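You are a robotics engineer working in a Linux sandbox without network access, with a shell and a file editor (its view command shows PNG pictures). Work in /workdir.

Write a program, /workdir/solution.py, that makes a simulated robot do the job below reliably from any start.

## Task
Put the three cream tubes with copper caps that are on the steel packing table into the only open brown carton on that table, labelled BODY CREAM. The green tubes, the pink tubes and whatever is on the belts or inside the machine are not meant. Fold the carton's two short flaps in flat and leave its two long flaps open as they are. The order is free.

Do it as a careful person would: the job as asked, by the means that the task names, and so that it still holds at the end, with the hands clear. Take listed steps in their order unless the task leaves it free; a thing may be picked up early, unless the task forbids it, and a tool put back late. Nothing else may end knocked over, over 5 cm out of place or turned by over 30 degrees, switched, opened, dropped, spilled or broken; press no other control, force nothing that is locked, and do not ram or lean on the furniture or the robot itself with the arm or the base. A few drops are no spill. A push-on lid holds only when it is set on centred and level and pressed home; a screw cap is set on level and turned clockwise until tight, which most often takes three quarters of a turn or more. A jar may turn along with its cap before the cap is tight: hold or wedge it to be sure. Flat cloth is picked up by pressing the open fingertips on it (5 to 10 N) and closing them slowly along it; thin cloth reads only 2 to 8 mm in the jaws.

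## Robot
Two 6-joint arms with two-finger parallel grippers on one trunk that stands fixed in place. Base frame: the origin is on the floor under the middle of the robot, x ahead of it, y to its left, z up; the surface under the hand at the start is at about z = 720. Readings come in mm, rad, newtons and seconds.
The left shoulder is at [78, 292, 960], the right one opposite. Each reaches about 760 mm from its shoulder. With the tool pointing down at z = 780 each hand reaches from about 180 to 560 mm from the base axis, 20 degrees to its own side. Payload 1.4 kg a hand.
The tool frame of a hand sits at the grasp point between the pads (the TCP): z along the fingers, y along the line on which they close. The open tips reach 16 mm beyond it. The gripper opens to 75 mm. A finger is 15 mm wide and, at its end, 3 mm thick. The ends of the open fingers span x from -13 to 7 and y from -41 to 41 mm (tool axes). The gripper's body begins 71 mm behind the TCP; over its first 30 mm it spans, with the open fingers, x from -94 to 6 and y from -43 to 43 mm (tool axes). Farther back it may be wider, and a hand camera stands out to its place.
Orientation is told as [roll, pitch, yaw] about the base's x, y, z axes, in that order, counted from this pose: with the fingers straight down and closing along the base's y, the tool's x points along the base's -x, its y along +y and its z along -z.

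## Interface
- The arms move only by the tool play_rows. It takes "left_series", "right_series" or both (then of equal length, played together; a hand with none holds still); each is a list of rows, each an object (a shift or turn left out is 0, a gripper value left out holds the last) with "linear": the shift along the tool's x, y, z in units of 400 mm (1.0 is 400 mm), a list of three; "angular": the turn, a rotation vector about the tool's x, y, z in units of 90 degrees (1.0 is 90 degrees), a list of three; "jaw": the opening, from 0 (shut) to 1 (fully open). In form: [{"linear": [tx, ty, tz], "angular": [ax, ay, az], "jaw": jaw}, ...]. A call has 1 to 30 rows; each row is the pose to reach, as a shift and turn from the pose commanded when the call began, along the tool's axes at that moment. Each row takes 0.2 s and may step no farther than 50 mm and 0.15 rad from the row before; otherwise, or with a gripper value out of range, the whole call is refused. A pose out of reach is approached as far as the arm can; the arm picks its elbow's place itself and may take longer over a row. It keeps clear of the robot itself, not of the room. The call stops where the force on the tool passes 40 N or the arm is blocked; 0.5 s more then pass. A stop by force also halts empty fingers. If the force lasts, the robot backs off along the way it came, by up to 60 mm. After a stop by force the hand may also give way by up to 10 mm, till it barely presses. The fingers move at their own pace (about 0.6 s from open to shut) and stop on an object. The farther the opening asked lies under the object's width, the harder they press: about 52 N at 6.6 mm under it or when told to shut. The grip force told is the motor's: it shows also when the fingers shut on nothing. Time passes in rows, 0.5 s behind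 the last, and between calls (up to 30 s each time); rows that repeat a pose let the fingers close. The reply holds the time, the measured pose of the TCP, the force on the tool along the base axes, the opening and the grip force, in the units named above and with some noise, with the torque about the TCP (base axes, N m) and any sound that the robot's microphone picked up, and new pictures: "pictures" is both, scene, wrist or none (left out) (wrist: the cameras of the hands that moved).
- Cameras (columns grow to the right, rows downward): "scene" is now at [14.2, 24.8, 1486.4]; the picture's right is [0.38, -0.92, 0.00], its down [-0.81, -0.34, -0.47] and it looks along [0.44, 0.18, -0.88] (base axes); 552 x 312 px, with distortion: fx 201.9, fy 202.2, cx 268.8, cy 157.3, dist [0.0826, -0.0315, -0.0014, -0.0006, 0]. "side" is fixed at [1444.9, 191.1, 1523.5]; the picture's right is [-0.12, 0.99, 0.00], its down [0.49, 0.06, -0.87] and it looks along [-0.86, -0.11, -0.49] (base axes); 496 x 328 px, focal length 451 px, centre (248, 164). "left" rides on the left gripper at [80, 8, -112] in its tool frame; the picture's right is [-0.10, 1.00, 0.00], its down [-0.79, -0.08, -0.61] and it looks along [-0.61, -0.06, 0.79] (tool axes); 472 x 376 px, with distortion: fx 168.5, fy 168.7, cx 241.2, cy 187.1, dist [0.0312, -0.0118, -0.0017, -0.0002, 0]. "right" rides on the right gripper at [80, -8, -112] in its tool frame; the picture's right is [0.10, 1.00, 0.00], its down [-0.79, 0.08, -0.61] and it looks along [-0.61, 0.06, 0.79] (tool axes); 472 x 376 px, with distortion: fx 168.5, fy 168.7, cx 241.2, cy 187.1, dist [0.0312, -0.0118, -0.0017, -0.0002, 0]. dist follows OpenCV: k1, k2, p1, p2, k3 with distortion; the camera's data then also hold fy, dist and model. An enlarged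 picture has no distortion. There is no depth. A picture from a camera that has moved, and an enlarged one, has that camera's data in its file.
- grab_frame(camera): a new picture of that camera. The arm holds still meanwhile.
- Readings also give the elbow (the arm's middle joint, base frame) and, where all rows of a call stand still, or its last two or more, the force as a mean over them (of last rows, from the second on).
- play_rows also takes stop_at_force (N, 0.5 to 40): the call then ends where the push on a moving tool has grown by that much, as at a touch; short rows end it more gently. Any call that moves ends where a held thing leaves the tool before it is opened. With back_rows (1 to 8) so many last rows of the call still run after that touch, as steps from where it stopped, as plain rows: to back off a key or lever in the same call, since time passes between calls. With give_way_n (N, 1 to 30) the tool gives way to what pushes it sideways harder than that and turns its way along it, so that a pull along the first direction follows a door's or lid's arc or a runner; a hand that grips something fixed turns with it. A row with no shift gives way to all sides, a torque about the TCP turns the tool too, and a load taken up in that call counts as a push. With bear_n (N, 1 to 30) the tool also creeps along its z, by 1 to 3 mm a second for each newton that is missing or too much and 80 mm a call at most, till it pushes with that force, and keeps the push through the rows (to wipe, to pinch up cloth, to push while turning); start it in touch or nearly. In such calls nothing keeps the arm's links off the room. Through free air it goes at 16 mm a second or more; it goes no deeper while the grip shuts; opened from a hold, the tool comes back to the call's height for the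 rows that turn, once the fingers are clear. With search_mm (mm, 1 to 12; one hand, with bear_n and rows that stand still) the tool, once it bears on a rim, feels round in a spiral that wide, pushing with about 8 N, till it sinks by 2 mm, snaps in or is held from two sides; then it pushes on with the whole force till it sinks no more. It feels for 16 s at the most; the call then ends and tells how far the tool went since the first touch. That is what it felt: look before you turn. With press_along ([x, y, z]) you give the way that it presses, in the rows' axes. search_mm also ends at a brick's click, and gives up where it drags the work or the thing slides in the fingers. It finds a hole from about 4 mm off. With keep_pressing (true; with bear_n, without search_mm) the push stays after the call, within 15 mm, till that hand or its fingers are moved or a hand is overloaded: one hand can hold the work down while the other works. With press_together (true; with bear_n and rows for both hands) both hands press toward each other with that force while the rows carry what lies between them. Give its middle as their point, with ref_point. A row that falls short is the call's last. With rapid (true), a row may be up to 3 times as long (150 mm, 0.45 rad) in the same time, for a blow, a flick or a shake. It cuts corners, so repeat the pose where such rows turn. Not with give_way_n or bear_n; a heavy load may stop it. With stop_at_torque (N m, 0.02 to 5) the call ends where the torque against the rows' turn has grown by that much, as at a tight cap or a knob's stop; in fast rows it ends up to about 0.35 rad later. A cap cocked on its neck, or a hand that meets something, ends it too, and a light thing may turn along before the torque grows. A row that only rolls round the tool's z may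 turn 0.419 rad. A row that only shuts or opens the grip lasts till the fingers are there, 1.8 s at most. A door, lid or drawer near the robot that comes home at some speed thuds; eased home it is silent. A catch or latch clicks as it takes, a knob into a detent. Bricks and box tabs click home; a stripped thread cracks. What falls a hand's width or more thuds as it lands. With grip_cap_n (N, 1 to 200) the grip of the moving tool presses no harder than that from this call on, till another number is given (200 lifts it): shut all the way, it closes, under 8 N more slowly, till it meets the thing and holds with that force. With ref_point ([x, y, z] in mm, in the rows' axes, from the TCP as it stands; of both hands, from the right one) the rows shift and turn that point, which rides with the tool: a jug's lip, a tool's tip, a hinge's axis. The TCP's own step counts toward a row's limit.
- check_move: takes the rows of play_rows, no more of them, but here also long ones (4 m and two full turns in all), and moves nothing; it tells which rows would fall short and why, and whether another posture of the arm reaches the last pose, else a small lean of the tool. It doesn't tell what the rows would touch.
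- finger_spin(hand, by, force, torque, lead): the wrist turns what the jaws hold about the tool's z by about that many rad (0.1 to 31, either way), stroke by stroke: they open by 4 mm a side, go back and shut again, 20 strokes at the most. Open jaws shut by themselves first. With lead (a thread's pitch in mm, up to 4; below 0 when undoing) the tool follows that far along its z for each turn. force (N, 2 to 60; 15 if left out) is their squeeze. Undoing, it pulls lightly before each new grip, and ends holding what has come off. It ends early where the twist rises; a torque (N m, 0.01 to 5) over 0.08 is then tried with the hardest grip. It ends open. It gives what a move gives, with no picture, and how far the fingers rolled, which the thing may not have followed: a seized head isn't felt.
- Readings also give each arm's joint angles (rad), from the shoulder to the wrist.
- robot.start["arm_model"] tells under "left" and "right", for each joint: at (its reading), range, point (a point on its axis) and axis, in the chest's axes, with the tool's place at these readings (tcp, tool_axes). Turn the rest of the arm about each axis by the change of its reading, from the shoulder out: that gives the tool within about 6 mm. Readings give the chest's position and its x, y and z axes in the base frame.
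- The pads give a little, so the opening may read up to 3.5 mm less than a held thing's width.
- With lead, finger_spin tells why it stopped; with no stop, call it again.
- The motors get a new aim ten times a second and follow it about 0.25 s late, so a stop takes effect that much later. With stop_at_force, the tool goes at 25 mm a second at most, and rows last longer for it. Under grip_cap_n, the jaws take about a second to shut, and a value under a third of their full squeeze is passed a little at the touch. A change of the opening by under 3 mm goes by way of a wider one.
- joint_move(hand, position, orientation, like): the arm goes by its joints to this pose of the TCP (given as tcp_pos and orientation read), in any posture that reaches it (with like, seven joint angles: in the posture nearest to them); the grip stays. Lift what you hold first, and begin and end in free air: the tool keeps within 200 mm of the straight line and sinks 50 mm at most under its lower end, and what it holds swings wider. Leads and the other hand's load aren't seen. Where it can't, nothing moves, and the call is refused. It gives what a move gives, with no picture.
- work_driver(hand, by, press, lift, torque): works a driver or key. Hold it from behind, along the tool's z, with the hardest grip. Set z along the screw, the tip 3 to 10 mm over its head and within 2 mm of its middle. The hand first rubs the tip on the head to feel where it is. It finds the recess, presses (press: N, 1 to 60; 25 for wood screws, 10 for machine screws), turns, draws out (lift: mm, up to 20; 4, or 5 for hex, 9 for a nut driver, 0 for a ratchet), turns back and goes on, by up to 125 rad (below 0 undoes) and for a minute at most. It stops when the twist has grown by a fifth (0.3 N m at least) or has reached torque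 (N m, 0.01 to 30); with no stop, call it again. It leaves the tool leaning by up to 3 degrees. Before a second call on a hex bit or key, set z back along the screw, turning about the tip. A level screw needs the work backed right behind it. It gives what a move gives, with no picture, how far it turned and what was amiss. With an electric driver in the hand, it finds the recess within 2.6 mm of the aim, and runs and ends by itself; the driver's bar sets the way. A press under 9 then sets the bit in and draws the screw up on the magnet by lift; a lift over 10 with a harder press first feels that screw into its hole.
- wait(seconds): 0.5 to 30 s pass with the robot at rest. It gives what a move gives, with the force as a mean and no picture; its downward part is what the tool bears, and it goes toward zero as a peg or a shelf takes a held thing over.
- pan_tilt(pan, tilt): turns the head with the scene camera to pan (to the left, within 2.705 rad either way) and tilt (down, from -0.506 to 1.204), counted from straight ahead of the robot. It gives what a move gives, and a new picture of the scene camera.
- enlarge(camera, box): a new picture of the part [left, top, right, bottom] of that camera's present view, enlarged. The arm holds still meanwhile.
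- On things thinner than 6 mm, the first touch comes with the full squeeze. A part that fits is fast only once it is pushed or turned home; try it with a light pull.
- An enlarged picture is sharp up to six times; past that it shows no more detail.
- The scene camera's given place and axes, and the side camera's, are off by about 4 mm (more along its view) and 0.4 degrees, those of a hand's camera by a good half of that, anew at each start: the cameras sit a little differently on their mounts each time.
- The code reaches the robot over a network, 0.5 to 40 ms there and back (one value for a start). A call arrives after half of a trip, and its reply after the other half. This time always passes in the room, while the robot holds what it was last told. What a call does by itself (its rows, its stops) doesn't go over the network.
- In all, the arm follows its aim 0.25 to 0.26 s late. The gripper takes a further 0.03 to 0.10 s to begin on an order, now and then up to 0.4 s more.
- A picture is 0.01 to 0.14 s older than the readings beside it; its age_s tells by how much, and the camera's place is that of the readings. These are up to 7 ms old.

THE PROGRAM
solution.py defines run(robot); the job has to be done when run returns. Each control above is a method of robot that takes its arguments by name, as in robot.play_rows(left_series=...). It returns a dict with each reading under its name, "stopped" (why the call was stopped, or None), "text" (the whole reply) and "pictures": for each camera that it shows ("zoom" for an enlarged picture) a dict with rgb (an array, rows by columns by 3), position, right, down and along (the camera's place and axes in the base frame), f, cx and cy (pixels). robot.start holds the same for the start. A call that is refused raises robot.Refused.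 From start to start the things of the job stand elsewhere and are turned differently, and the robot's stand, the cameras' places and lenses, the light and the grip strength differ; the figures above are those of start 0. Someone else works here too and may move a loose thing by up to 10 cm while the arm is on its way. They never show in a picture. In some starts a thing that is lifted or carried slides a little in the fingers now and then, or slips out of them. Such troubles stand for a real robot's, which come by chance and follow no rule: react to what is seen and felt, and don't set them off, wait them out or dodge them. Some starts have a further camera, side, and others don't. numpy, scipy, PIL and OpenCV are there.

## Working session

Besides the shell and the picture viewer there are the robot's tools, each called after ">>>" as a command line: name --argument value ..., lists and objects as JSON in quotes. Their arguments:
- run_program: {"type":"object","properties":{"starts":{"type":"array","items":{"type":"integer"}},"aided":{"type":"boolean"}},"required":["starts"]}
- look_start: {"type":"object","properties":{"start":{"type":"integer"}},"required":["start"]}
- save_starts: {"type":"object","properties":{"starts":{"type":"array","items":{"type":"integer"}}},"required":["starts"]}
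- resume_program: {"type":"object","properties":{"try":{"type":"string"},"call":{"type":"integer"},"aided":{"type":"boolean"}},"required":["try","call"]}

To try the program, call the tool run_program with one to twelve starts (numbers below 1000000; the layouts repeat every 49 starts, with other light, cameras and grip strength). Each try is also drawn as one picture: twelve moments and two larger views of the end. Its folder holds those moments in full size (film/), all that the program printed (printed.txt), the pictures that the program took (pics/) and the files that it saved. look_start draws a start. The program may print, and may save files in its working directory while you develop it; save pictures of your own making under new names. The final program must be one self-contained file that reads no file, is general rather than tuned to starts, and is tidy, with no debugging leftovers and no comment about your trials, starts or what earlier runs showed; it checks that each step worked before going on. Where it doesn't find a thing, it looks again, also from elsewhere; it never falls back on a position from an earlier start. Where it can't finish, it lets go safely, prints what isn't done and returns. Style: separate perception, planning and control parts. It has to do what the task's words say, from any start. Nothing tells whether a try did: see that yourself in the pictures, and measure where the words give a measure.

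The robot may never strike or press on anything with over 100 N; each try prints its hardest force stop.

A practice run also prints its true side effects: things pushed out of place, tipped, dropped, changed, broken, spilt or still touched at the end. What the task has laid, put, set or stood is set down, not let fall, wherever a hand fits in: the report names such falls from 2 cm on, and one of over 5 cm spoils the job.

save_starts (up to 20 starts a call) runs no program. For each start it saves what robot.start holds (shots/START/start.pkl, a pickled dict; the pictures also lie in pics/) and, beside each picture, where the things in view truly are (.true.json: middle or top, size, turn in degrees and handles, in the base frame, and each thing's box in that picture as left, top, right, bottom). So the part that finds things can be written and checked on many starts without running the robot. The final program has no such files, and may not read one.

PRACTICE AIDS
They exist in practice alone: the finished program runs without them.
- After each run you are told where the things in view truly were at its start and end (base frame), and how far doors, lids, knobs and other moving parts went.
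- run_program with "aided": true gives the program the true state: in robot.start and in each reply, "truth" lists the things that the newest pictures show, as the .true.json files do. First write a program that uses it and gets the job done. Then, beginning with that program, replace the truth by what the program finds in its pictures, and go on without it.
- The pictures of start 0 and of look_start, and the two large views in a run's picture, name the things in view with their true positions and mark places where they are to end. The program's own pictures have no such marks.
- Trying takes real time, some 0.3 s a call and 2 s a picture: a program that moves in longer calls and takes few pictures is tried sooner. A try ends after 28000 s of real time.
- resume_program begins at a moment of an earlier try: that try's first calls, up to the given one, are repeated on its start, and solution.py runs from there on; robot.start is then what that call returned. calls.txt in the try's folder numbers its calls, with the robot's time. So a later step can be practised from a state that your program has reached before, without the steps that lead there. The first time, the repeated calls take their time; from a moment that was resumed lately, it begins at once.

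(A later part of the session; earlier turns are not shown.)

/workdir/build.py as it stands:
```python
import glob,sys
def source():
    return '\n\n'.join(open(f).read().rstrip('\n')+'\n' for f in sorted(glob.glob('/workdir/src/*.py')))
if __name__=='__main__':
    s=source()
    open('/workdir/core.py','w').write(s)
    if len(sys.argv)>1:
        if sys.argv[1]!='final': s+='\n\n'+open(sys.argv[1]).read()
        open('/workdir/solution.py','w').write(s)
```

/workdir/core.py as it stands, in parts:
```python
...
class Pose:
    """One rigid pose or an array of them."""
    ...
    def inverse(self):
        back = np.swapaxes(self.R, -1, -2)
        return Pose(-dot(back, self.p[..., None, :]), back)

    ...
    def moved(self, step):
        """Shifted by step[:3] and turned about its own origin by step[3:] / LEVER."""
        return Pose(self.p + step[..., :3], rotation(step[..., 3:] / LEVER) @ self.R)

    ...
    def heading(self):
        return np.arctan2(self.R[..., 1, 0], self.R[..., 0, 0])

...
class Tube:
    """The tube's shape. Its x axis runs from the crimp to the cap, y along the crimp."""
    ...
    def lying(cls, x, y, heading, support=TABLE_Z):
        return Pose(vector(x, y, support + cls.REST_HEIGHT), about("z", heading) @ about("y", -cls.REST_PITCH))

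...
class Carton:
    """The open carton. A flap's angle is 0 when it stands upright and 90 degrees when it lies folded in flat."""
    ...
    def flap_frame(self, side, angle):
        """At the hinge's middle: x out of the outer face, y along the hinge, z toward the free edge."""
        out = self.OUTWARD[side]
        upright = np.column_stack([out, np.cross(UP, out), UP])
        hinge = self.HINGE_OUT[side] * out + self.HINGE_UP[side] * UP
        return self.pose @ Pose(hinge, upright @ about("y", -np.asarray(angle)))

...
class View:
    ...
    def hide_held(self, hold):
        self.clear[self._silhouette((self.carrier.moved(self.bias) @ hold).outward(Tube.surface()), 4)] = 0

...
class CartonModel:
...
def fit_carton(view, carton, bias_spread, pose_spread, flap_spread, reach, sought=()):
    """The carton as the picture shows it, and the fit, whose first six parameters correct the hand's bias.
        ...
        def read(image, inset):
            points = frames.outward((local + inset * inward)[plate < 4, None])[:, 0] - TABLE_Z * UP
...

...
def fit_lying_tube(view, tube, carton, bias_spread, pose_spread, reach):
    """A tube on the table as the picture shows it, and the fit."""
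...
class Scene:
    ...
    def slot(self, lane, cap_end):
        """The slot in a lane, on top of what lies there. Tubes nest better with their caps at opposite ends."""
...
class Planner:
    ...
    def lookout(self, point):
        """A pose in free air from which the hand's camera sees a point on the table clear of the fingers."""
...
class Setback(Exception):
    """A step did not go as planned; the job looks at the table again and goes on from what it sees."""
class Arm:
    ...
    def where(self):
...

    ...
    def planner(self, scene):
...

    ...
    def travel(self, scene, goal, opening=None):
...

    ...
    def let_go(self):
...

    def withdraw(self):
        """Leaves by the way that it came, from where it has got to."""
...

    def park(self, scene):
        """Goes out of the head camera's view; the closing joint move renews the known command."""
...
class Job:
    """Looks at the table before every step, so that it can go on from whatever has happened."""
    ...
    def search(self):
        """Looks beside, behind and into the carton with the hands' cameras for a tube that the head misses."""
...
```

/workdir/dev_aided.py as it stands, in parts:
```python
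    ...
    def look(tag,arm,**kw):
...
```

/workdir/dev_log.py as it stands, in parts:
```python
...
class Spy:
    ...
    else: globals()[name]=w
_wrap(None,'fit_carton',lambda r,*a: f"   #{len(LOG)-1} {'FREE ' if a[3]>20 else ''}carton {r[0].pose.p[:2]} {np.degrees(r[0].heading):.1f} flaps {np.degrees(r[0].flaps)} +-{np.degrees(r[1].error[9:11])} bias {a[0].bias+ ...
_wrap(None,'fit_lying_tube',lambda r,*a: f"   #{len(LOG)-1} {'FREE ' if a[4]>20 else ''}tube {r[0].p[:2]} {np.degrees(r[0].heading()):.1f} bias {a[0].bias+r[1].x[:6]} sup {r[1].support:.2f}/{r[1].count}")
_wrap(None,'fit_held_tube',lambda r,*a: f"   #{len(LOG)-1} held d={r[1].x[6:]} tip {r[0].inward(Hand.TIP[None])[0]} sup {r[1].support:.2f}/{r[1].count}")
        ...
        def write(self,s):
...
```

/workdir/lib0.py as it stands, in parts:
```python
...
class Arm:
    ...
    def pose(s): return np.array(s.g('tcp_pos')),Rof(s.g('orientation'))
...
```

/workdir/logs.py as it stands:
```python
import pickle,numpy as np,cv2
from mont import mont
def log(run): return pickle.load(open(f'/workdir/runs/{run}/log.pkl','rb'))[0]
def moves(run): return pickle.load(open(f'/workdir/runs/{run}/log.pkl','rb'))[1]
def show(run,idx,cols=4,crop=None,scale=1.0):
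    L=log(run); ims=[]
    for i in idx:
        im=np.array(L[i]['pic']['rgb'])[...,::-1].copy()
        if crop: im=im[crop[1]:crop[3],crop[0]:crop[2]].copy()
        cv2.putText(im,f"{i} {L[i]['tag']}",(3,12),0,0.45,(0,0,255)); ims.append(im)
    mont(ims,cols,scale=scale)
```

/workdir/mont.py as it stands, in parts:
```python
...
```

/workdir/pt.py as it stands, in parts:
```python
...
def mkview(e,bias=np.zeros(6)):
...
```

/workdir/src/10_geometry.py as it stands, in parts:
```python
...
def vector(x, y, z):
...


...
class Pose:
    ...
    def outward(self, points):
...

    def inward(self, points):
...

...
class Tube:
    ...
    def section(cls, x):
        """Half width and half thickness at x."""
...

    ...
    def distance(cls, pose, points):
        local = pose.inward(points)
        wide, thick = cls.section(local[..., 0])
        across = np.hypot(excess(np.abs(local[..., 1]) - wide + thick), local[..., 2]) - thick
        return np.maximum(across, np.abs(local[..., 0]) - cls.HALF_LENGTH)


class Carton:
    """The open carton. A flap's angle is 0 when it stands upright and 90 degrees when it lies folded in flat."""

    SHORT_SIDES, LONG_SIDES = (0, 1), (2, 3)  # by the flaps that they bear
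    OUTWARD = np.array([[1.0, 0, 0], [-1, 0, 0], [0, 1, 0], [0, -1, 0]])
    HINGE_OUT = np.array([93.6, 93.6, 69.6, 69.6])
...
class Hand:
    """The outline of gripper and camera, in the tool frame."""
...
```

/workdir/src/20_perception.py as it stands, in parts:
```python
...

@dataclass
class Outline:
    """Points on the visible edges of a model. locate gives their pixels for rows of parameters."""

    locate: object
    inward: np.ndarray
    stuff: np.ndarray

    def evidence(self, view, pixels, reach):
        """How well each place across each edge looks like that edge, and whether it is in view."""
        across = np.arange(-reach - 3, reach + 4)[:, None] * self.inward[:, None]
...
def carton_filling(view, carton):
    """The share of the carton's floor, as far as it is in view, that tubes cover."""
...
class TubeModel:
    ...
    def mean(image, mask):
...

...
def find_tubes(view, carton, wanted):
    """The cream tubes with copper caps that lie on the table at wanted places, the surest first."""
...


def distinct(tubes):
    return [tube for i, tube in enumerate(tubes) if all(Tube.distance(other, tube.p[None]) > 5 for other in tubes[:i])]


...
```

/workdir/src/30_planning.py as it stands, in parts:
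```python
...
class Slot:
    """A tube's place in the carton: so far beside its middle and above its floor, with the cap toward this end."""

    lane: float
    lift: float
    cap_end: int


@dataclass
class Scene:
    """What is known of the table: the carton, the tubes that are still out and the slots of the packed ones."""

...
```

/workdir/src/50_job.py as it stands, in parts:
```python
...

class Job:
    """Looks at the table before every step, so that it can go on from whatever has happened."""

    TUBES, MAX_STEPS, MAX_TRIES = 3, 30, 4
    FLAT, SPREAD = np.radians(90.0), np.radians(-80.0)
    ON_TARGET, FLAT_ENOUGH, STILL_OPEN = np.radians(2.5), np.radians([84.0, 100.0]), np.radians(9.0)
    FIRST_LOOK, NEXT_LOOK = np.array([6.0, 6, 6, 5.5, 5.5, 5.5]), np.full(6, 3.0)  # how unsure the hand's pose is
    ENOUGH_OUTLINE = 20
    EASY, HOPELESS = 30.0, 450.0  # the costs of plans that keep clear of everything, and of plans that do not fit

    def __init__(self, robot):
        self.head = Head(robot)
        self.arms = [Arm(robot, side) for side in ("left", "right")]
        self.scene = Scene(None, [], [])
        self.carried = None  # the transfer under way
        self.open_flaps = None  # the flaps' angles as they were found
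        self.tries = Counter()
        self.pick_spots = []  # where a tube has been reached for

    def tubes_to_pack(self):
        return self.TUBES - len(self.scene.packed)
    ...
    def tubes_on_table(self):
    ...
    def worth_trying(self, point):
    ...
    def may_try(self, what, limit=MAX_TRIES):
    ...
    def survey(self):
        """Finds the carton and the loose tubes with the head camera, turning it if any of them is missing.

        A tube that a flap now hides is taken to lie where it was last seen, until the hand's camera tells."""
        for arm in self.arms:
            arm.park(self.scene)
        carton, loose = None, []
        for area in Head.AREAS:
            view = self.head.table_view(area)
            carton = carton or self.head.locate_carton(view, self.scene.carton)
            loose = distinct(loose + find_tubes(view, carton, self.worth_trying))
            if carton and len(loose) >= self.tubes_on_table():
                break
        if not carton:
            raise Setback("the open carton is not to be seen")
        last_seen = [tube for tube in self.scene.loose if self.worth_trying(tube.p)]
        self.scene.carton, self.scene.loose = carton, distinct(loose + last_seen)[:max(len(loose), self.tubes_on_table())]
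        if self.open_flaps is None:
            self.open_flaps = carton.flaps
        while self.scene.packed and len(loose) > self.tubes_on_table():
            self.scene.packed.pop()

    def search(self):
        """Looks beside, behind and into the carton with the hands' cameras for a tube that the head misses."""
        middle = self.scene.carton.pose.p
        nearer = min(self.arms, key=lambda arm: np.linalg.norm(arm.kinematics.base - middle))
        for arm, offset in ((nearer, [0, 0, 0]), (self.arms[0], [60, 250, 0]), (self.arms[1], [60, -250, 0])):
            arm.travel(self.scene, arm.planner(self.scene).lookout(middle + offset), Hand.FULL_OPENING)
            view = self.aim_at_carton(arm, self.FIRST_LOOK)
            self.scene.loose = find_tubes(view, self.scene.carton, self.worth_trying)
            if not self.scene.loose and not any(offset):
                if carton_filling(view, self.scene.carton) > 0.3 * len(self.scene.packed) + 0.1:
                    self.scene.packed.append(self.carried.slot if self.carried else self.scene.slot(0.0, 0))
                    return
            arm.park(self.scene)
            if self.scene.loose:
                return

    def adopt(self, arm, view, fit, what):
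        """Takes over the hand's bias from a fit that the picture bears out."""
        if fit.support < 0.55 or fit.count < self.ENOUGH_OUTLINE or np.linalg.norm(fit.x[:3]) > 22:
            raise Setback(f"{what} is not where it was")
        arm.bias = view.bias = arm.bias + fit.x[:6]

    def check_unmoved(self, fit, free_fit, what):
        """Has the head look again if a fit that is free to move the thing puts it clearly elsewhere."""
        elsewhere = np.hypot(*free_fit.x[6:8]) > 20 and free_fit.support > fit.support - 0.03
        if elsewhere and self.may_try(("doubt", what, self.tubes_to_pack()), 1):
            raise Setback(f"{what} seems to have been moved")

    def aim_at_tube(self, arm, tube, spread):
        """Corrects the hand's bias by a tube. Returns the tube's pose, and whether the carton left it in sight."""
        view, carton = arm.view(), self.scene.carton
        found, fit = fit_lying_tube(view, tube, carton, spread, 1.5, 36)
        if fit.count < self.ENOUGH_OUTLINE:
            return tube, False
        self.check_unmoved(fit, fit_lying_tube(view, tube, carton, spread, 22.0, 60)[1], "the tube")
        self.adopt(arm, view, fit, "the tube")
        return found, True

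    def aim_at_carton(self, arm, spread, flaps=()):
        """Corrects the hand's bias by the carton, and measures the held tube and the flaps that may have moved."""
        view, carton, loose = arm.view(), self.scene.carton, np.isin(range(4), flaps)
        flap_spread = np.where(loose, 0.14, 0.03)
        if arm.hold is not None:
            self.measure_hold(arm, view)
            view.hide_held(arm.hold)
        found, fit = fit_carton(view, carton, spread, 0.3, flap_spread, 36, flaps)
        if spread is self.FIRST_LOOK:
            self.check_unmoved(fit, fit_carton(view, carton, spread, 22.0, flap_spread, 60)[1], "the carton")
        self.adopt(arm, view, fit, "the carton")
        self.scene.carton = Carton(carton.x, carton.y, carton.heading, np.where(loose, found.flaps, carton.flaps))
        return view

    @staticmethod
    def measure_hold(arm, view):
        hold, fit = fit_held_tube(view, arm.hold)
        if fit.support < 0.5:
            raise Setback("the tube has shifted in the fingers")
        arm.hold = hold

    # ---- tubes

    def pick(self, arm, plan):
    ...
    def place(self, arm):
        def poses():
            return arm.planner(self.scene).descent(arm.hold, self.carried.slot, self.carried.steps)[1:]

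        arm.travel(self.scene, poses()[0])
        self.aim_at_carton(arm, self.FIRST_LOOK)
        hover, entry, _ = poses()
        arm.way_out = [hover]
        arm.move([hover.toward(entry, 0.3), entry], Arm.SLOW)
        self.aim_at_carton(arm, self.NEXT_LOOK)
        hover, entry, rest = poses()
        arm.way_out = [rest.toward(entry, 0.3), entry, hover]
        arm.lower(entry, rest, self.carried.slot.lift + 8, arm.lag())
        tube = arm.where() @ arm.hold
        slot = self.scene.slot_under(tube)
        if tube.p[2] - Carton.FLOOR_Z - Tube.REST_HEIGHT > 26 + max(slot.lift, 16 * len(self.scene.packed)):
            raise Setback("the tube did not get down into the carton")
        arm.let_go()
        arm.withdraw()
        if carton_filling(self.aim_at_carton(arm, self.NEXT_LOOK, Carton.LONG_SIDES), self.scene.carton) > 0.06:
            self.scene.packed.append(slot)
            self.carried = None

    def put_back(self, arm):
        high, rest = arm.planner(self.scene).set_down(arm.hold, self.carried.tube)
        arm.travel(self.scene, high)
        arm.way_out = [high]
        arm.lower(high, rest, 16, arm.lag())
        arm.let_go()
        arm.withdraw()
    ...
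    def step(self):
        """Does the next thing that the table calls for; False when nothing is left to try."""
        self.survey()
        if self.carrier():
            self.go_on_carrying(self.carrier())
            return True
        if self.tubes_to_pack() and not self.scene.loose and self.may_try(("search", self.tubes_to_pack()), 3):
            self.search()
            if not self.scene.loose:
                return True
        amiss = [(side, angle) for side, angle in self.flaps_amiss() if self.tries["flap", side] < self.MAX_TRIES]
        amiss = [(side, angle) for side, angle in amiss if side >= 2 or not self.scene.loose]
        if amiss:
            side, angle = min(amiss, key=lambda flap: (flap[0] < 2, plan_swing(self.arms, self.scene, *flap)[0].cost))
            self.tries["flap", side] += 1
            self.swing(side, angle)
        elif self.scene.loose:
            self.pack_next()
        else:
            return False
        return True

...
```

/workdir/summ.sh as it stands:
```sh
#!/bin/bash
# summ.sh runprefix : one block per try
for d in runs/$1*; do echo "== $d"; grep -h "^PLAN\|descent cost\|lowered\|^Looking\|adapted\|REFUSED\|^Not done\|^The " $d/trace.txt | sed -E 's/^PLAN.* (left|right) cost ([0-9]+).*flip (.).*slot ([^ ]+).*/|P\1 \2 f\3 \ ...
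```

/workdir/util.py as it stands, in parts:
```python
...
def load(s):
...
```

View /workdir/v/a.png

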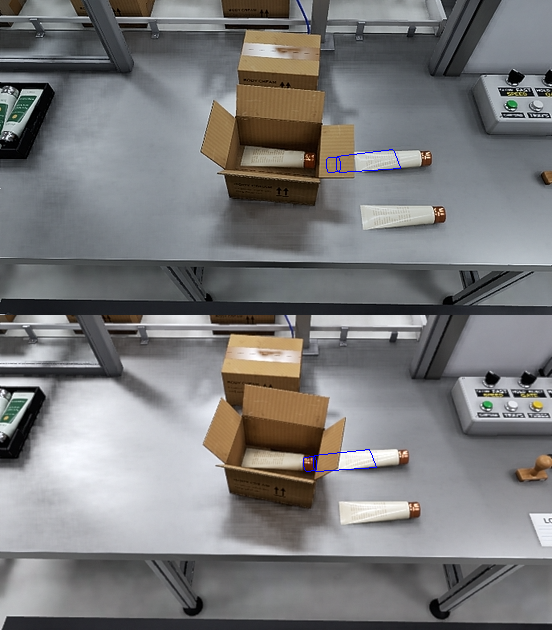

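```bash
cd /workdir && sed -n 1,400p runs/022_start23/trace.txt | grep -B8 "^Looking" | cut -c1-200; grep -B4 -A8 "^Looking" runs/022_start28/trace.txt | cut -c1-200; ./summ.sh 022 | cut -c1-600 | tail -12
```

```text
SURVEY carton [450.2  99.3] 2.9 flaps [-38.2 -80.  -36.7 -37.1] loose [] packed [(-27, 0, 1), (32, 0, 1), (3, 22, 1)] (3.3s)
SWINGPLAN side 0 to 90 left cost 41 (1.5s)
SWINGPLAN side 1 to 90 left cost 21 (3.8s)
SWINGPLAN side 1 to 90 left cost 21 (5.2s)
      swing left t=268.5 p=[ 200.9  520.1 1019. ] lag=[-0.9 -0.1  1. ] o=0.2  
      travel left t=276.1 p=[252.7  92.  855.7] lag=[-2.   1.5 -2. ] o=0.2  
   #36 carton [450.2  99.3] 2.9 flaps [-38.  -79.  -36.8 -37. ] +-[1.6 2.1] bias [ 3.5  0.1  3.5  2.2 -2.9  3.4] sup 0.28/117 
   #36 FREE carton [446.4  81.1] 2.8 flaps [-37.7 -77.3 -36.8 -36.5] +-[1.4 1.3] bias [  0.3   1.3 -16.7   2.   10.8   2.2] sup 0.79/129 
Looking again: the carton is not where it was
      swing left t=229.4 p=[ 200.2  520.9 1019. ] lag=[-0.2 -0.9  1. ] o=0.0  
      travel left t=233.2 p=[379.6 207.5 917.6] lag=[-2.1 -2.4 -2.3] o=0.0  
   #27 carton [479.2  66.8] -54.0 flaps [-36.4 -36.1 -36.7 -34.8] +-[1.6 1.3] bias [-10.1   1.6   7.4  -3.5 -10.2 -14.9] sup 0.74/142 (1.1s)
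   #27 FREE carton [503.2  77.2] -47.2 flaps [-36.4 -36.8 -36.7 -34.9] +-[1.6 1.3] bias [ -1.8  -0.8   6.9  -3.1 -10.6  -3.5] sup 0.74/141 
Looking again: the carton seems to have been moved
      travel left t=238.6 p=[ 201.3  516.7 1019.3] lag=[-1.3  3.3  0.7] o=0.0  
   #29 carton [479.2  66.8] -54.0 flaps [-36.4 -36.5 -36.9 -35. ] +-[1.3 0.7] bias [0. 0. 0. 0. 0. 0.] sup 0.87/153 
SURVEY carton [479.2  66.8] -54.0 flaps [-36.4 -36.5 -36.9 -35. ] loose [] packed [(25, 0, 1), (14, 20, 0), (6, 41, 1)] (2.3s)
SWINGPLAN side 0 to 90 right cost 4 (2.0s)
SWINGPLAN side 1 to 90 left cost 4 (1.6s)
SWINGPLAN side 1 to 90 left cost 4 (1.6s)
      swing left t=247.5 p=[ 201.4  517.8 1020.1] lag=[-1.4  2.2 -0.1] o=0.0  
      travel left t=251.3 p=[379.9 207.3 918.5] lag=[-2.4 -2.  -3.3] o=0.0  
== runs/022_start23
|Pleft 32 fT -34/0/0 |Pleft 5 fF -34/0/1 |Pleft 4 fF -34/0/1 |S0 |Pleft 4 fF -34/0/1 d5 d5 d5 z743.5 |Pright 8 fF 34/0/1 d8 d9 d10 z745.9 |Pright 6 fF 0/25/1 d4 d5 d4 z771.4 Looking again: the carton is not where it was |S18 |S21 
== runs/022_start25
|Pright 12 fF -34/0/1 d13 d14 d14 z747.5 |Pleft 29 fF 34/0/1 d31 d32 d31 z765.7 |Pright 3 fF -34/34/1 d3 d3 d3 z770.5 |S2 |S3 
== runs/022_start27
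|Pright 17 fF -34/0/0 d17 d17 d17 z741.3 |Pleft 22 fF 34/12/1 Looking again: the tube slipped out of the left hand |Pleft 23 fF 34/12/1 d27 d24 d24 z770.7 |Pright 18 fF -34/17/1 d20 d19 d18 z760.8 |S3 |S4 
== runs/022_start28
|Pleft 15 fF 34/0/1 d17 d16 d16 z746.9 |Pright 54 fF -34/0/0 |Pright 47 fF -34/0/0 |Pright 57 fF -34/0/0 d49 d56 d58 z779.7 |Pright 100 fF -34/0/1 |Pright 106 fF -34/0/1 |Pright 101 fF -34/0/1 d90 d94 d98 z761.6 Looking again: the carton seems to have been moved |S3 |S4 
== runs/022_start30
|Pleft 22 fT -34/0/0 Looking again: the tube slipped out of the left hand |Pleft 21 fT -34/0/1 d7 d7 d7 z742.4 |Pright 86 fF 34/0/1 |Pright 75 fF 34/0/0 |Pright 43 fF 34/0/1 |S0 |Pright 31 fF 34/0/1 |Pright 33 fF 34/0/1 d55 d49 d50 z764.8 |Pright 22 fF -34/36/1 d1 d1 d1 z770.1 |S2 |S11 
== runs/022_start33
|Pleft 23 fT -34/0/0 d9 d12 d13 z741.4 |Pright 121 fF 34/0/1 |Pleft 124 fT 34/0/1 |Pright 36 fF 34/0/1 |S0 |Pright 37 fF 34/0/1 |Pright 37 fF 34/0/1 d38 d40 d42 z778. |Pright 6 fF -34/33/1 d5 d5 d5 z775.4 |S2 |S12 
```

```bash
cd /workdir && cat > m6.py <<'EOF'
from core import *
import logs,glob,sys,pt,pickle,time
rng=np.random.default_rng(int(sys.argv[1])); rows=[]
V={'tight':(Job.FIRST_LOOK,36),'w1':(np.array([20,20,9,7,7,14.]),60),'w2':(np.array([14,14,9,7,7,10.]),50),'w3':(np.array([11,11,9,7.5,7.5,8.]),50)}
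for d in sorted(glob.glob('runs/02[012]*'))[int(sys.argv[1])::2]:
    run=d.split('/')[1]; prev=''; L=logs.log(run)
    trace=open(d+'/trace.txt').read()
    import re
    for i,e in enumerate(L[:-1][:70]):
        first=e['side'] and (not prev.endswith(e['tag'][-18:])); prev=e['tag']
        n=L[i+1]
        if not first or 'aim_at' not in e['tag']: continue
        istube='tube' in e['tag']; kind='tube' if istube else 'swing' if 'swing' in e['tag'] else 'place'
        carton=Carton(*e['carton']); loose=np.zeros(4,bool); fl=[]
        if kind=='swing': fl=[int(np.argmin([np.linalg.norm(carton.flap_frame(k,0).p-e['tool'][0]) for k in (0,1)]))]; loose[fl]=True
        if istube:
            m=re.search(rf'#{i} tube \[ *([-\d.]+) +([-\d.]+) *\] ([-\d.]+)',trace); t=Tube.lying(float(m[1]),float(m[2]),np.radians(float(m[3])))
        def fit(e,bias,spread,reach,d=(0,0,0)):
            v=pt.mkview(e,bias)
            if e['hold']: v.hide_held(Pose(*e['hold']))
            if istube: t1,f=fit_lying_tube(v,Tube.lying(t.p[0]+d[0],t.p[1]+d[1],t.heading()+d[2]),carton,spread,1.5,reach)
            else:
                c1,f=fit_carton(v,Carton(carton.x+d[0],carton.y+d[1],carton.heading+d[2],carton.flaps),spread,0.3,np.where(loose,0.14,0.03),reach,fl); t1=c1.pose
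            return t1,f
        ref=None
        if n['tag']==e['tag']:
            t1,f=fit(n,n['bias'],np.full(6,5.),36)
            if f.count>=20: ref=t1.inverse()@Pose(*n['tool']).moved(n['bias']+f.x[:6])
        for dist in (0,20,30,45,70):
            a=rng.uniform(0,6.3); dd=(dist*np.cos(a),dist*np.sin(a),rng.normal()*0.05*(rng.random()<0.5)*(dist>0))
            out={}
            for name,(spread,reach) in V.items():
                t1,f=fit(e,e['bias'],spread,reach,dd)
                err=np.nan
                if ref is not None: err=np.linalg.norm((t1.inverse()@Pose(*n['tool']).moved(e['bias']+f.x[:6])).p-ref.p)
                out[name]=dict(err=err,sup=f.support,n=f.count,x=f.x[:6])
            rows.append((run,i,kind,dist,out))
pickle.dump(rows,open(f'm6_{sys.argv[1]}.pkl','wb'))
EOF
cat > m7.py <<'EOF'
import pickle,numpy as np
np.set_printoptions(precision=2,suppress=True,linewidth=200)
rows=pickle.load(open('m6_0.pkl','rb'))+pickle.load(open('m6_1.pkl','rb'))
q=lambda a:np.nanpercentile(a,[0,5,50,95,100])
for kind in('tube','place','swing'):
    print(kind)
    for name in rows[0][4]:
        R=[(r[3],r[4][name]) for r in rows if r[2]==kind and r[4]['tight']['n']>=20]
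        Z=[o for d,o in R if d==0]
        print(f'  {name:5s} n{len(Z)} sup',q([o['sup'] for o in Z])[:3],'err',q([o['err'] for o in Z])[2:],'shift',q([np.linalg.norm(o['x'][:3]) for o in Z])[2:],end=' | bad accepted ')
        for dist in(20,30,45,70):
            M=[o for d,o in R if d==dist]; acc=[o for o in M if o['sup']>=0.55 and np.linalg.norm(o['x'][:3])<=22]
            print(f"{sum(o['err']>12 for o in acc)}/{len(acc)}",end=' ')
        print()
EOF
export OMP_NUM_THREADS=1 OPENBLAS_NUM_THREADS=1; (python3 m6.py 0 & python3 m6.py 1; wait); python3 m7.py
```

```text
Still running in the background as job /tmp/bash_jobs.1000/3a53338cdb8c (pid 6654).
```

```bash
cat /tmp/bash_jobs.1000/3a53338cdb8c/stdout /tmp/bash_jobs.1000/3a53338cdb8c/stderr | tail -20
```

```text
tube
  tight n76 sup [0.67 0.81 0.9 ] err [ 2.31  4.36 10.65] shift [ 3.75  8.23 11.6 ] | bad accepted 11/74 53/67 22/23 0/1 
  w1    n76 sup [0.69 0.81 0.9 ] err [1.99 4.51 5.44] shift [ 5.81 12.66 20.06] | bad accepted 0/62 0/6 0/0 0/0 
  w2    n76 sup [0.68 0.81 0.9 ] err [1.73 4.   4.76] shift [ 5.29 11.76 19.35] | bad accepted 0/70 2/14 3/3 0/0 
  w3    n76 sup [0.68 0.81 0.9 ] err [1.68 3.32 3.9 ] shift [ 4.86 10.79 18.44] | bad accepted 0/74 4/27 14/14 0/0 
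place
  tight n77 sup [0.77 0.8  0.91] err [2.2  4.44 5.73] shift [ 6.21 13.12 20.16] | bad accepted 6/62 22/39 8/8 1/1 
  w1    n77 sup [0.77 0.82 0.91] err [1.84 3.56 6.16] shift [ 6.7  14.63 21.11] | bad accepted 0/44 0/2 1/1 1/1 
  w2    n77 sup [0.77 0.83 0.91] err [1.89 3.62 4.56] shift [ 6.68 14.4  21.02] | bad accepted 1/45 0/4 4/4 1/1 
  w3    n77 sup [0.77 0.83 0.91] err [1.87 3.72 4.98] shift [ 6.66 13.85 20.86] | bad accepted 1/50 0/7 5/5 1/1 
swing
  tight n65 sup [0.28 0.73 0.88] err [1.35 4.12 8.15] shift [ 7.05 13.5  20.74] | bad accepted 6/45 11/28 4/5 1/1 
  w1    n65 sup [0.69 0.78 0.88] err [1.08 2.7  4.18] shift [ 8.05 17.53 26.04] | bad accepted 0/29 0/8 0/0 1/1 
  w2    n65 sup [0.69 0.78 0.88] err [1.07 2.75 4.2 ] shift [ 7.92 17.31 25.81] | bad accepted 0/31 0/9 0/0 1/1 
  w3    n65 sup [0.69 0.77 0.88] err [1.06 2.79 4.28] shift [ 7.82 17.14 25.53] | bad accepted 0/33 1/11 0/0 2/2 
```

```bash
cd /workdir && python3 - <<'EOF'
import pickle,numpy as np
rows=pickle.load(open('m6_0.pkl','rb'))+pickle.load(open('m6_1.pkl','rb'))
for r in rows:
    o=r[4]['w1']
    if r[3]>=30 and o['sup']>=0.55 and o['n']>=20 and np.linalg.norm(o['x'][:3])<=22 and not o['err']<12: print('moved',r[:4],round(o['sup'],2),o['n'],o['err'])
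    if r[3]==0 and o['n']>=20 and (o['sup']<0.75 or np.linalg.norm(o['x'][:3])>20): print('normal',r[:3],round(o['sup'],2),o['n'],o['x'].round())
EOF
```

```text
normal ('020_start101', 65, 'swing') 0.78 119 [-10. -19.   8.  -6.  -4.  -3.]
moved ('020_start122', 21, 'place', 45) 0.74 45 24.535883506241213
normal ('021_start148', 26, 'tube') 0.87 64 [11. 15. -8.  1. -2.  2.]
normal ('021_start161', 6, 'place') 0.94 66 [  9. -16. -10.  -1.   2.  -0.]
normal ('022_start33', 45, 'swing') 0.69 112 [-2. -8.  1. -1. -2. -2.]
normal ('020_start107', 3, 'swing') 0.89 116 [  1. -19. -12.  -6.   7.   0.]
moved ('021_start101', 43, 'swing', 70) 0.55 29 65.72217358555547
normal ('021_start164', 18, 'tube') 0.69 67 [ 5.  8. -1.  0. -1. -4.]
normal ('021_start164', 34, 'swing') 0.75 144 [ 2.  6.  3. -1. -3. -3.]
moved ('022_start18', 23, 'place', 70) 0.59 54 67.05559084219158
normal ('022_start23', 36, 'swing') 0.83 127 [  4.  18. -19.   2.  10.   3.]
normal ('022_start27', 23, 'tube') 0.72 70 [-4.  1. -3. -3.  1. -3.]
```

```bash
cd /workdir && python3 - <<'EOF'
p='src/50_job.py'; s=open(p).read()
def rep(old,new,n=1):
    global s
    assert s.count(old)==n,(old,s.count(old))
    s=s.replace(old,new)
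rep('''    FIRST_LOOK, NEXT_LOOK = np.array([6.0, 6, 6, 5.5, 5.5, 5.5]), np.full(6, 3.0)  # how unsure the hand's pose is
''','''    FIRST_LOOK, NEXT_LOOK = Look(np.array([18.0, 18, 9, 7, 7, 12]), 60), Look(np.full(6, 3.0), 36)
''')
rep('''class Job:
''','''@dataclass
class Look:
    """How unsure the hand's pose is when its camera looks, and how many pixels off an edge may therefore lie."""

    spread: np.ndarray
    reach: int


class Job:
''')
old=s[s.index('    def adopt(self'):s.index('    @staticmethod\n    def measure_hold')]
new='''    def adopt(self, arm, view, fit, what):
        """Takes over the hand's bias from a fit. A large one counts only after the head has found the thing unmoved."""
        shift = np.linalg.norm(fit.x[:3])
        if fit.support < 0.55 or fit.count < self.ENOUGH_OUTLINE or shift > 36:
            raise Setback(f"{what} is not where it was")
        if shift > 22 and self.may_try(("doubt", what, self.tubes_to_pack()), 1):
            raise Setback(f"{what} may have been moved")
        arm.bias = view.bias = arm.bias + fit.x[:6]

    def aim_at_tube(self, arm, tube, look):
        """Corrects the hand's bias by a tube. Returns the tube's pose, and whether the carton left it in sight."""
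        view = arm.view()
        found, fit = fit_lying_tube(view, tube, self.scene.carton, look.spread, 1.5, look.reach)
        if fit.count < self.ENOUGH_OUTLINE:
            return tube, False
        self.adopt(arm, view, fit, "the tube")
        return found, True

    def aim_at_carton(self, arm, look, flaps=()):
        """Corrects the hand's bias by the carton, and measures the held tube and the flaps that may have moved."""
        view, carton, loose = arm.view(), self.scene.carton, np.isin(range(4), flaps)
        if arm.hold is not None:
            self.measure_hold(arm, view)
            view.hide_held(arm.hold)
        found, fit = fit_carton(view, carton, look.spread, 0.3, np.where(loose, 0.14, 0.03), look.reach, flaps)
        self.adopt(arm, view, fit, "the carton")
        self.scene.carton = Carton(carton.x, carton.y, carton.heading, np.where(loose, found.flaps, carton.flaps))
        return view

'''
rep(old,new)
old=s[s.index('        last_seen = '):s.index('    def adopt(self')]
new='''        if self.open_flaps is None:
            self.open_flaps = carton.flaps
        while self.presumed and len(loose) > self.tubes_on_table():
            self.scene.packed.remove(self.presumed.pop())
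        last_seen = [tube for tube in self.scene.loose if self.worth_trying(tube.p)]
        self.scene.carton, self.scene.loose = carton, distinct(loose + last_seen)[:self.tubes_on_table()]

    def search(self):
        """Looks into, beside and behind the carton with the hands' cameras for a tube that the head misses."""
        scene, middle = self.scene, self.scene.carton.pose.p
        nearer = min(self.arms, key=lambda arm: np.linalg.norm(arm.kinematics.base - middle))
        for arm, offset in ((nearer, [0, 0, 0]), (self.arms[0], [60, 250, 0]), (self.arms[1], [60, -250, 0])):
            arm.travel(scene, arm.planner(scene).lookout(middle + offset), Hand.FULL_OPENING)
            view = self.aim_at_carton(arm, self.FIRST_LOOK)
            scene.loose = distinct(scene.loose + find_tubes(view, scene.carton, self.worth_trying))
            if len(scene.loose) < self.tubes_on_table() and not any(offset):
                if carton_filling(view, scene.carton) > 0.3 * len(scene.packed) + 0.1:
                    self.presumed.append(replace(self.carried.slot) if self.carried else scene.slot(0.0, 0))
                    scene.packed.append(self.presumed[-1])
            if len(scene.loose) >= self.tubes_on_table():
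                return
            arm.park(scene)

'''
rep(old,new)
rep('''        self.pick_spots = []  # where a tube has been reached for
''','''        self.pick_spots = []  # where a tube has been reached for
        self.presumed = []  # the slots of tubes that seem to have slipped into the carton
''')
rep('''        if self.tubes_to_pack() and not self.scene.loose and self.may_try(("search", self.tubes_to_pack()), 3):
            self.search()
            if not self.scene.loose:
                return True
''','''        missing = self.tubes_to_pack() - len(self.scene.loose)
        if missing and self.may_try(("search", missing, bool(self.scene.loose)), 1 if self.scene.loose else 3):
            self.search()
            return True
''')
open(p,'w').write(s)

p='src/20_perception.py'; s=open(p).read()
rep('''    return [tube for i, tube in enumerate(tubes) if all(Tube.distance(other, tube.p[None]) > 5 for other in tubes[:i])]
''','''    """Leaves out each tube that would lie in the place of an earlier one."""
    kept = []
    for tube in tubes:
        if all(Tube.overlap(tube, other) < 0.2 for other in kept):
            kept.append(tube)
    return kept
''')
open(p,'w').write(s)

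p='src/10_geometry.py'; s=open(p).read()
rep('''        return np.maximum(across, np.abs(local[..., 0]) - cls.HALF_LENGTH)
''','''        return np.maximum(across, np.abs(local[..., 0]) - cls.HALF_LENGTH)

    @classmethod
    def overlap(cls, pose, other):
        """The share of a lying tube's length that runs through another's footprint."""
        x, y, _ = other.inward(pose.outward(vector(np.linspace(-cls.HALF_LENGTH, cls.HALF_LENGTH, 21), 0, 0))).T
        return np.mean((np.abs(x) < cls.HALF_LENGTH) & (np.abs(y) < cls.section(x)[0]))
''')
open(p,'w').write(s)
p='dev_log.py'; s=open(p).read()
s=s.replace("{'FREE ' if a[3]>20 else ''}","").replace("{'FREE ' if a[4]>20 else ''}","")
open(p,'w').write(s)
EOF
python3 build.py dev_log.py; sed -n 1,75p src/50_job.py; ls *.py | tr '\n' ' '; ls shots | wc -l
```

```text
# ======================================================================================
# The job: look, choose a step, do it, check it
# ======================================================================================

@dataclass
class Look:
    """How unsure the hand's pose is when its camera looks, and how many pixels off an edge may therefore lie."""

    spread: np.ndarray
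    reach: int


class Job:
    """Looks at the table before every step, so that it can go on from whatever has happened."""

    TUBES, MAX_STEPS, MAX_TRIES = 3, 30, 4
    FLAT, SPREAD = np.radians(90.0), np.radians(-80.0)
    ON_TARGET, FLAT_ENOUGH, STILL_OPEN = np.radians(2.5), np.radians([84.0, 100.0]), np.radians(9.0)
    FIRST_LOOK, NEXT_LOOK = Look(np.array([18.0, 18, 9, 7, 7, 12]), 60), Look(np.full(6, 3.0), 36)
    ENOUGH_OUTLINE = 20
    EASY, HOPELESS = 30.0, 450.0  # the costs of plans that keep clear of everything, and of plans that do not fit

    def __init__(self, robot):
        self.head = Head(robot)
        self.arms = [Arm(robot, side) for side in ("left", "right")]
        self.scene = Scene(None, [], [])
        self.carried = None  # the transfer under way
        self.open_flaps = None  # the flaps' angles as they were found
        self.tries = Counter()
        self.pick_spots = []  # where a tube has been reached for
        self.presumed = []  # the slots of tubes that seem to have slipped into the carton

    def tubes_to_pack(self):
        return self.TUBES - len(self.scene.packed)

    def carrier(self):
        return next((arm for arm in self.arms if arm.hold is not None), None)

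    def tubes_on_table(self):
        return self.tubes_to_pack() - bool(self.carrier())

    def worth_trying(self, point):
        tried = sum(np.linalg.norm(spot - point) < 15 for spot in self.pick_spots)
        return tried < self.MAX_TRIES and any(arm.kinematics.covers(point) for arm in self.arms)

    def may_try(self, what, limit=MAX_TRIES):
        self.tries[what] += 1
        return self.tries[what] <= limit

    # ---- looking

    def survey(self):
        """Finds the carton and the loose tubes with the head camera, turning it if any of them is missing.

        A tube that a flap now hides is taken to lie where it was last seen, until the hand's camera tells."""
        for arm in self.arms:
            arm.park(self.scene)
        carton, loose = None, []
        for area in Head.AREAS:
            view = self.head.table_view(area)
            carton = carton or self.head.locate_carton(view, self.scene.carton)
            loose = distinct(loose + find_tubes(view, carton, self.worth_trying))
            if carton and len(loose) >= self.tubes_on_table():
                break
        if not carton:
            raise Setback("the open carton is not to be seen")
        if self.open_flaps is None:
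            self.open_flaps = carton.flaps
        while self.presumed and len(loose) > self.tubes_on_table():
            self.scene.packed.remove(self.presumed.pop())
        last_seen = [tube for tube in self.scene.loose if self.worth_trying(tube.p)]
        self.scene.carton, self.scene.loose = carton, distinct(loose + last_seen)[:self.tubes_on_table()]

    def search(self):
        """Looks into, beside and behind the carton with the hands' cameras for a tube that the head misses."""
build.py cal1.py cal2.py core.py core_bg.py core_old.py d1.py d2.py d3.py d4.py d5.py d6.py d7.py d8.py d9.py dev_aided.py dev_head.py dev_log.py dev_probe.py dev_probe2.py dev_x1.py ends.py f1.py f2.py f3.py f4.py f5.py f6.py h1.py h2.py h3.py k1.py k2.py k3.py lib0.py logs.py m1.py m2.py m3.py m4.py m5.py m6.py m7.py mont.py p1.py p2.py pt.py solution.py t1.py t2.py t3.py t4.py t5.py t5bg.py t6.py t7.py t7bg.py t8.py t9.py util.py 48
```

```bash
cd /workdir && python3 - <<'EOF'
def edit(p,*pairs):
    s=open(p).read()
    for old,new in pairs:
        assert s.count(old)==1,(old,s.count(old))
        s=s.replace(old,new)
    open(p,'w').write(s)
edit('src/50_job.py',
('''        self.presumed = []  # the slots of tubes that seem to have slipped into the carton
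''',''),
('''        while self.presumed and len(loose) > self.tubes_on_table():
            self.scene.packed.remove(self.presumed.pop())
''','''        if len(loose) > self.tubes_on_table():
            self.scene.packed = [slot for slot in self.scene.packed if slot.confirmed]
'''),
('''                    self.presumed.append(replace(self.carried.slot) if self.carried else scene.slot(0.0, 0))
                    scene.packed.append(self.presumed[-1])
''','''                    scene.packed.append(self.carried.slot if self.carried else scene.slot(0.0, 0))
'''),
('''        arm.let_go()
        arm.withdraw()
        if carton_filling(self.aim_at_carton(arm, self.NEXT_LOOK, Carton.LONG_SIDES), self.scene.carton) > 0.06:
            self.scene.packed.append(slot)
            self.carried = None
''','''        self.scene.packed.append(slot)
        arm.let_go()
        arm.withdraw()
        view = self.aim_at_carton(arm, self.NEXT_LOOK, Carton.LONG_SIDES)
        if carton_filling(view, self.scene.carton) < 0.1 * len(self.scene.packed):
            self.scene.packed.pop()
            raise Setback("the tube is not to be seen in the carton")
        slot.confirmed, self.carried = True, None
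'''))
edit('src/30_planning.py',
('''    cap_end: int


@dataclass
class Scene''','''    cap_end: int
    confirmed: bool = False  # whether a tube was let go of there and then seen in the carton


@dataclass
class Scene'''))
EOF
python3 build.py dev_log.py; head -30 f6.py; ls shots | tr '\n' ' '
```

```text
from f4 import *
rng=np.random.default_rng(int(sys.argv[1])); res=[]
for run in sorted(os.path.basename(d) for p in sys.argv[2:] for d in glob.glob(f'runs/{p}')):
    L=log(run); last=np.full(4,-35.)
    for i,e in enumerate(L):
        if not e['carton'] or not ('aim_at_carton' in e['tag'] or '_measure' in e['tag']): continue
        k=Carton(*e['carton']); tf=trueflaps(e,k); last=np.where(np.isnan(tf),last,tf)
        hand=e['side'] is not None
        if hand and (e['hold'] or rng.random()<0.4): continue
        v=mkview(e,e['bias'] if hand else np.zeros(6))
        if hand and 'swing' in e['tag']: sides=[int(np.argmin([np.linalg.norm(k.flap_frame(s,np.radians(last[s])).outward(np.array([[0,0,60.]]))[0]-e['tool'][0]) for s in range(4)]))]
        elif hand: sides=[2,3]
        else: sides=[0,1,2,3]
        for mode in ('same','off'):
            pr=last+rng.normal(size=4)*2; s0=rng.choice(sides)
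            if mode=='off': pr[s0]=np.clip(pr[s0]+rng.choice([-1,1])*rng.uniform(15,60),-100,100)
            kk=Carton(k.x,k.y,k.heading,np.radians(pr))
            if hand: f,fit=fit_carton(v,kk,Job.FIRST_LOOK,0.3,np.where(np.isin(range(4),sides),.14,.03),36,sides)
            else: f,fit=fit_carton(v,kk,np.zeros(6),6.,0.07,16,sides)
            err=np.degrees(f.flaps)-last; bad=np.abs(err[sides]).max()>8; res.append((hand,mode,bad))
            if bad: print(run,i,'hand' if hand else 'head',mode,sides,'true',last,'prior',pr.round(),'found',np.degrees(f.flaps).round(),round(fit.support,2),flush=True)
for h in(0,1):
    for m in('same','off'): r=[b for hh,mm,b in res if hh==h and mm==m]; print(h,m,sum(r),len(r))
0 1 10 11 12 13 14 15 16 17 18 19 2 20 21 22 23 24 25 26 27 28 29 3 30 31 33 34 35 36 37 38 39 4 40 41 42 43 44 45 46 47 48 5 6 7 8 9 
```

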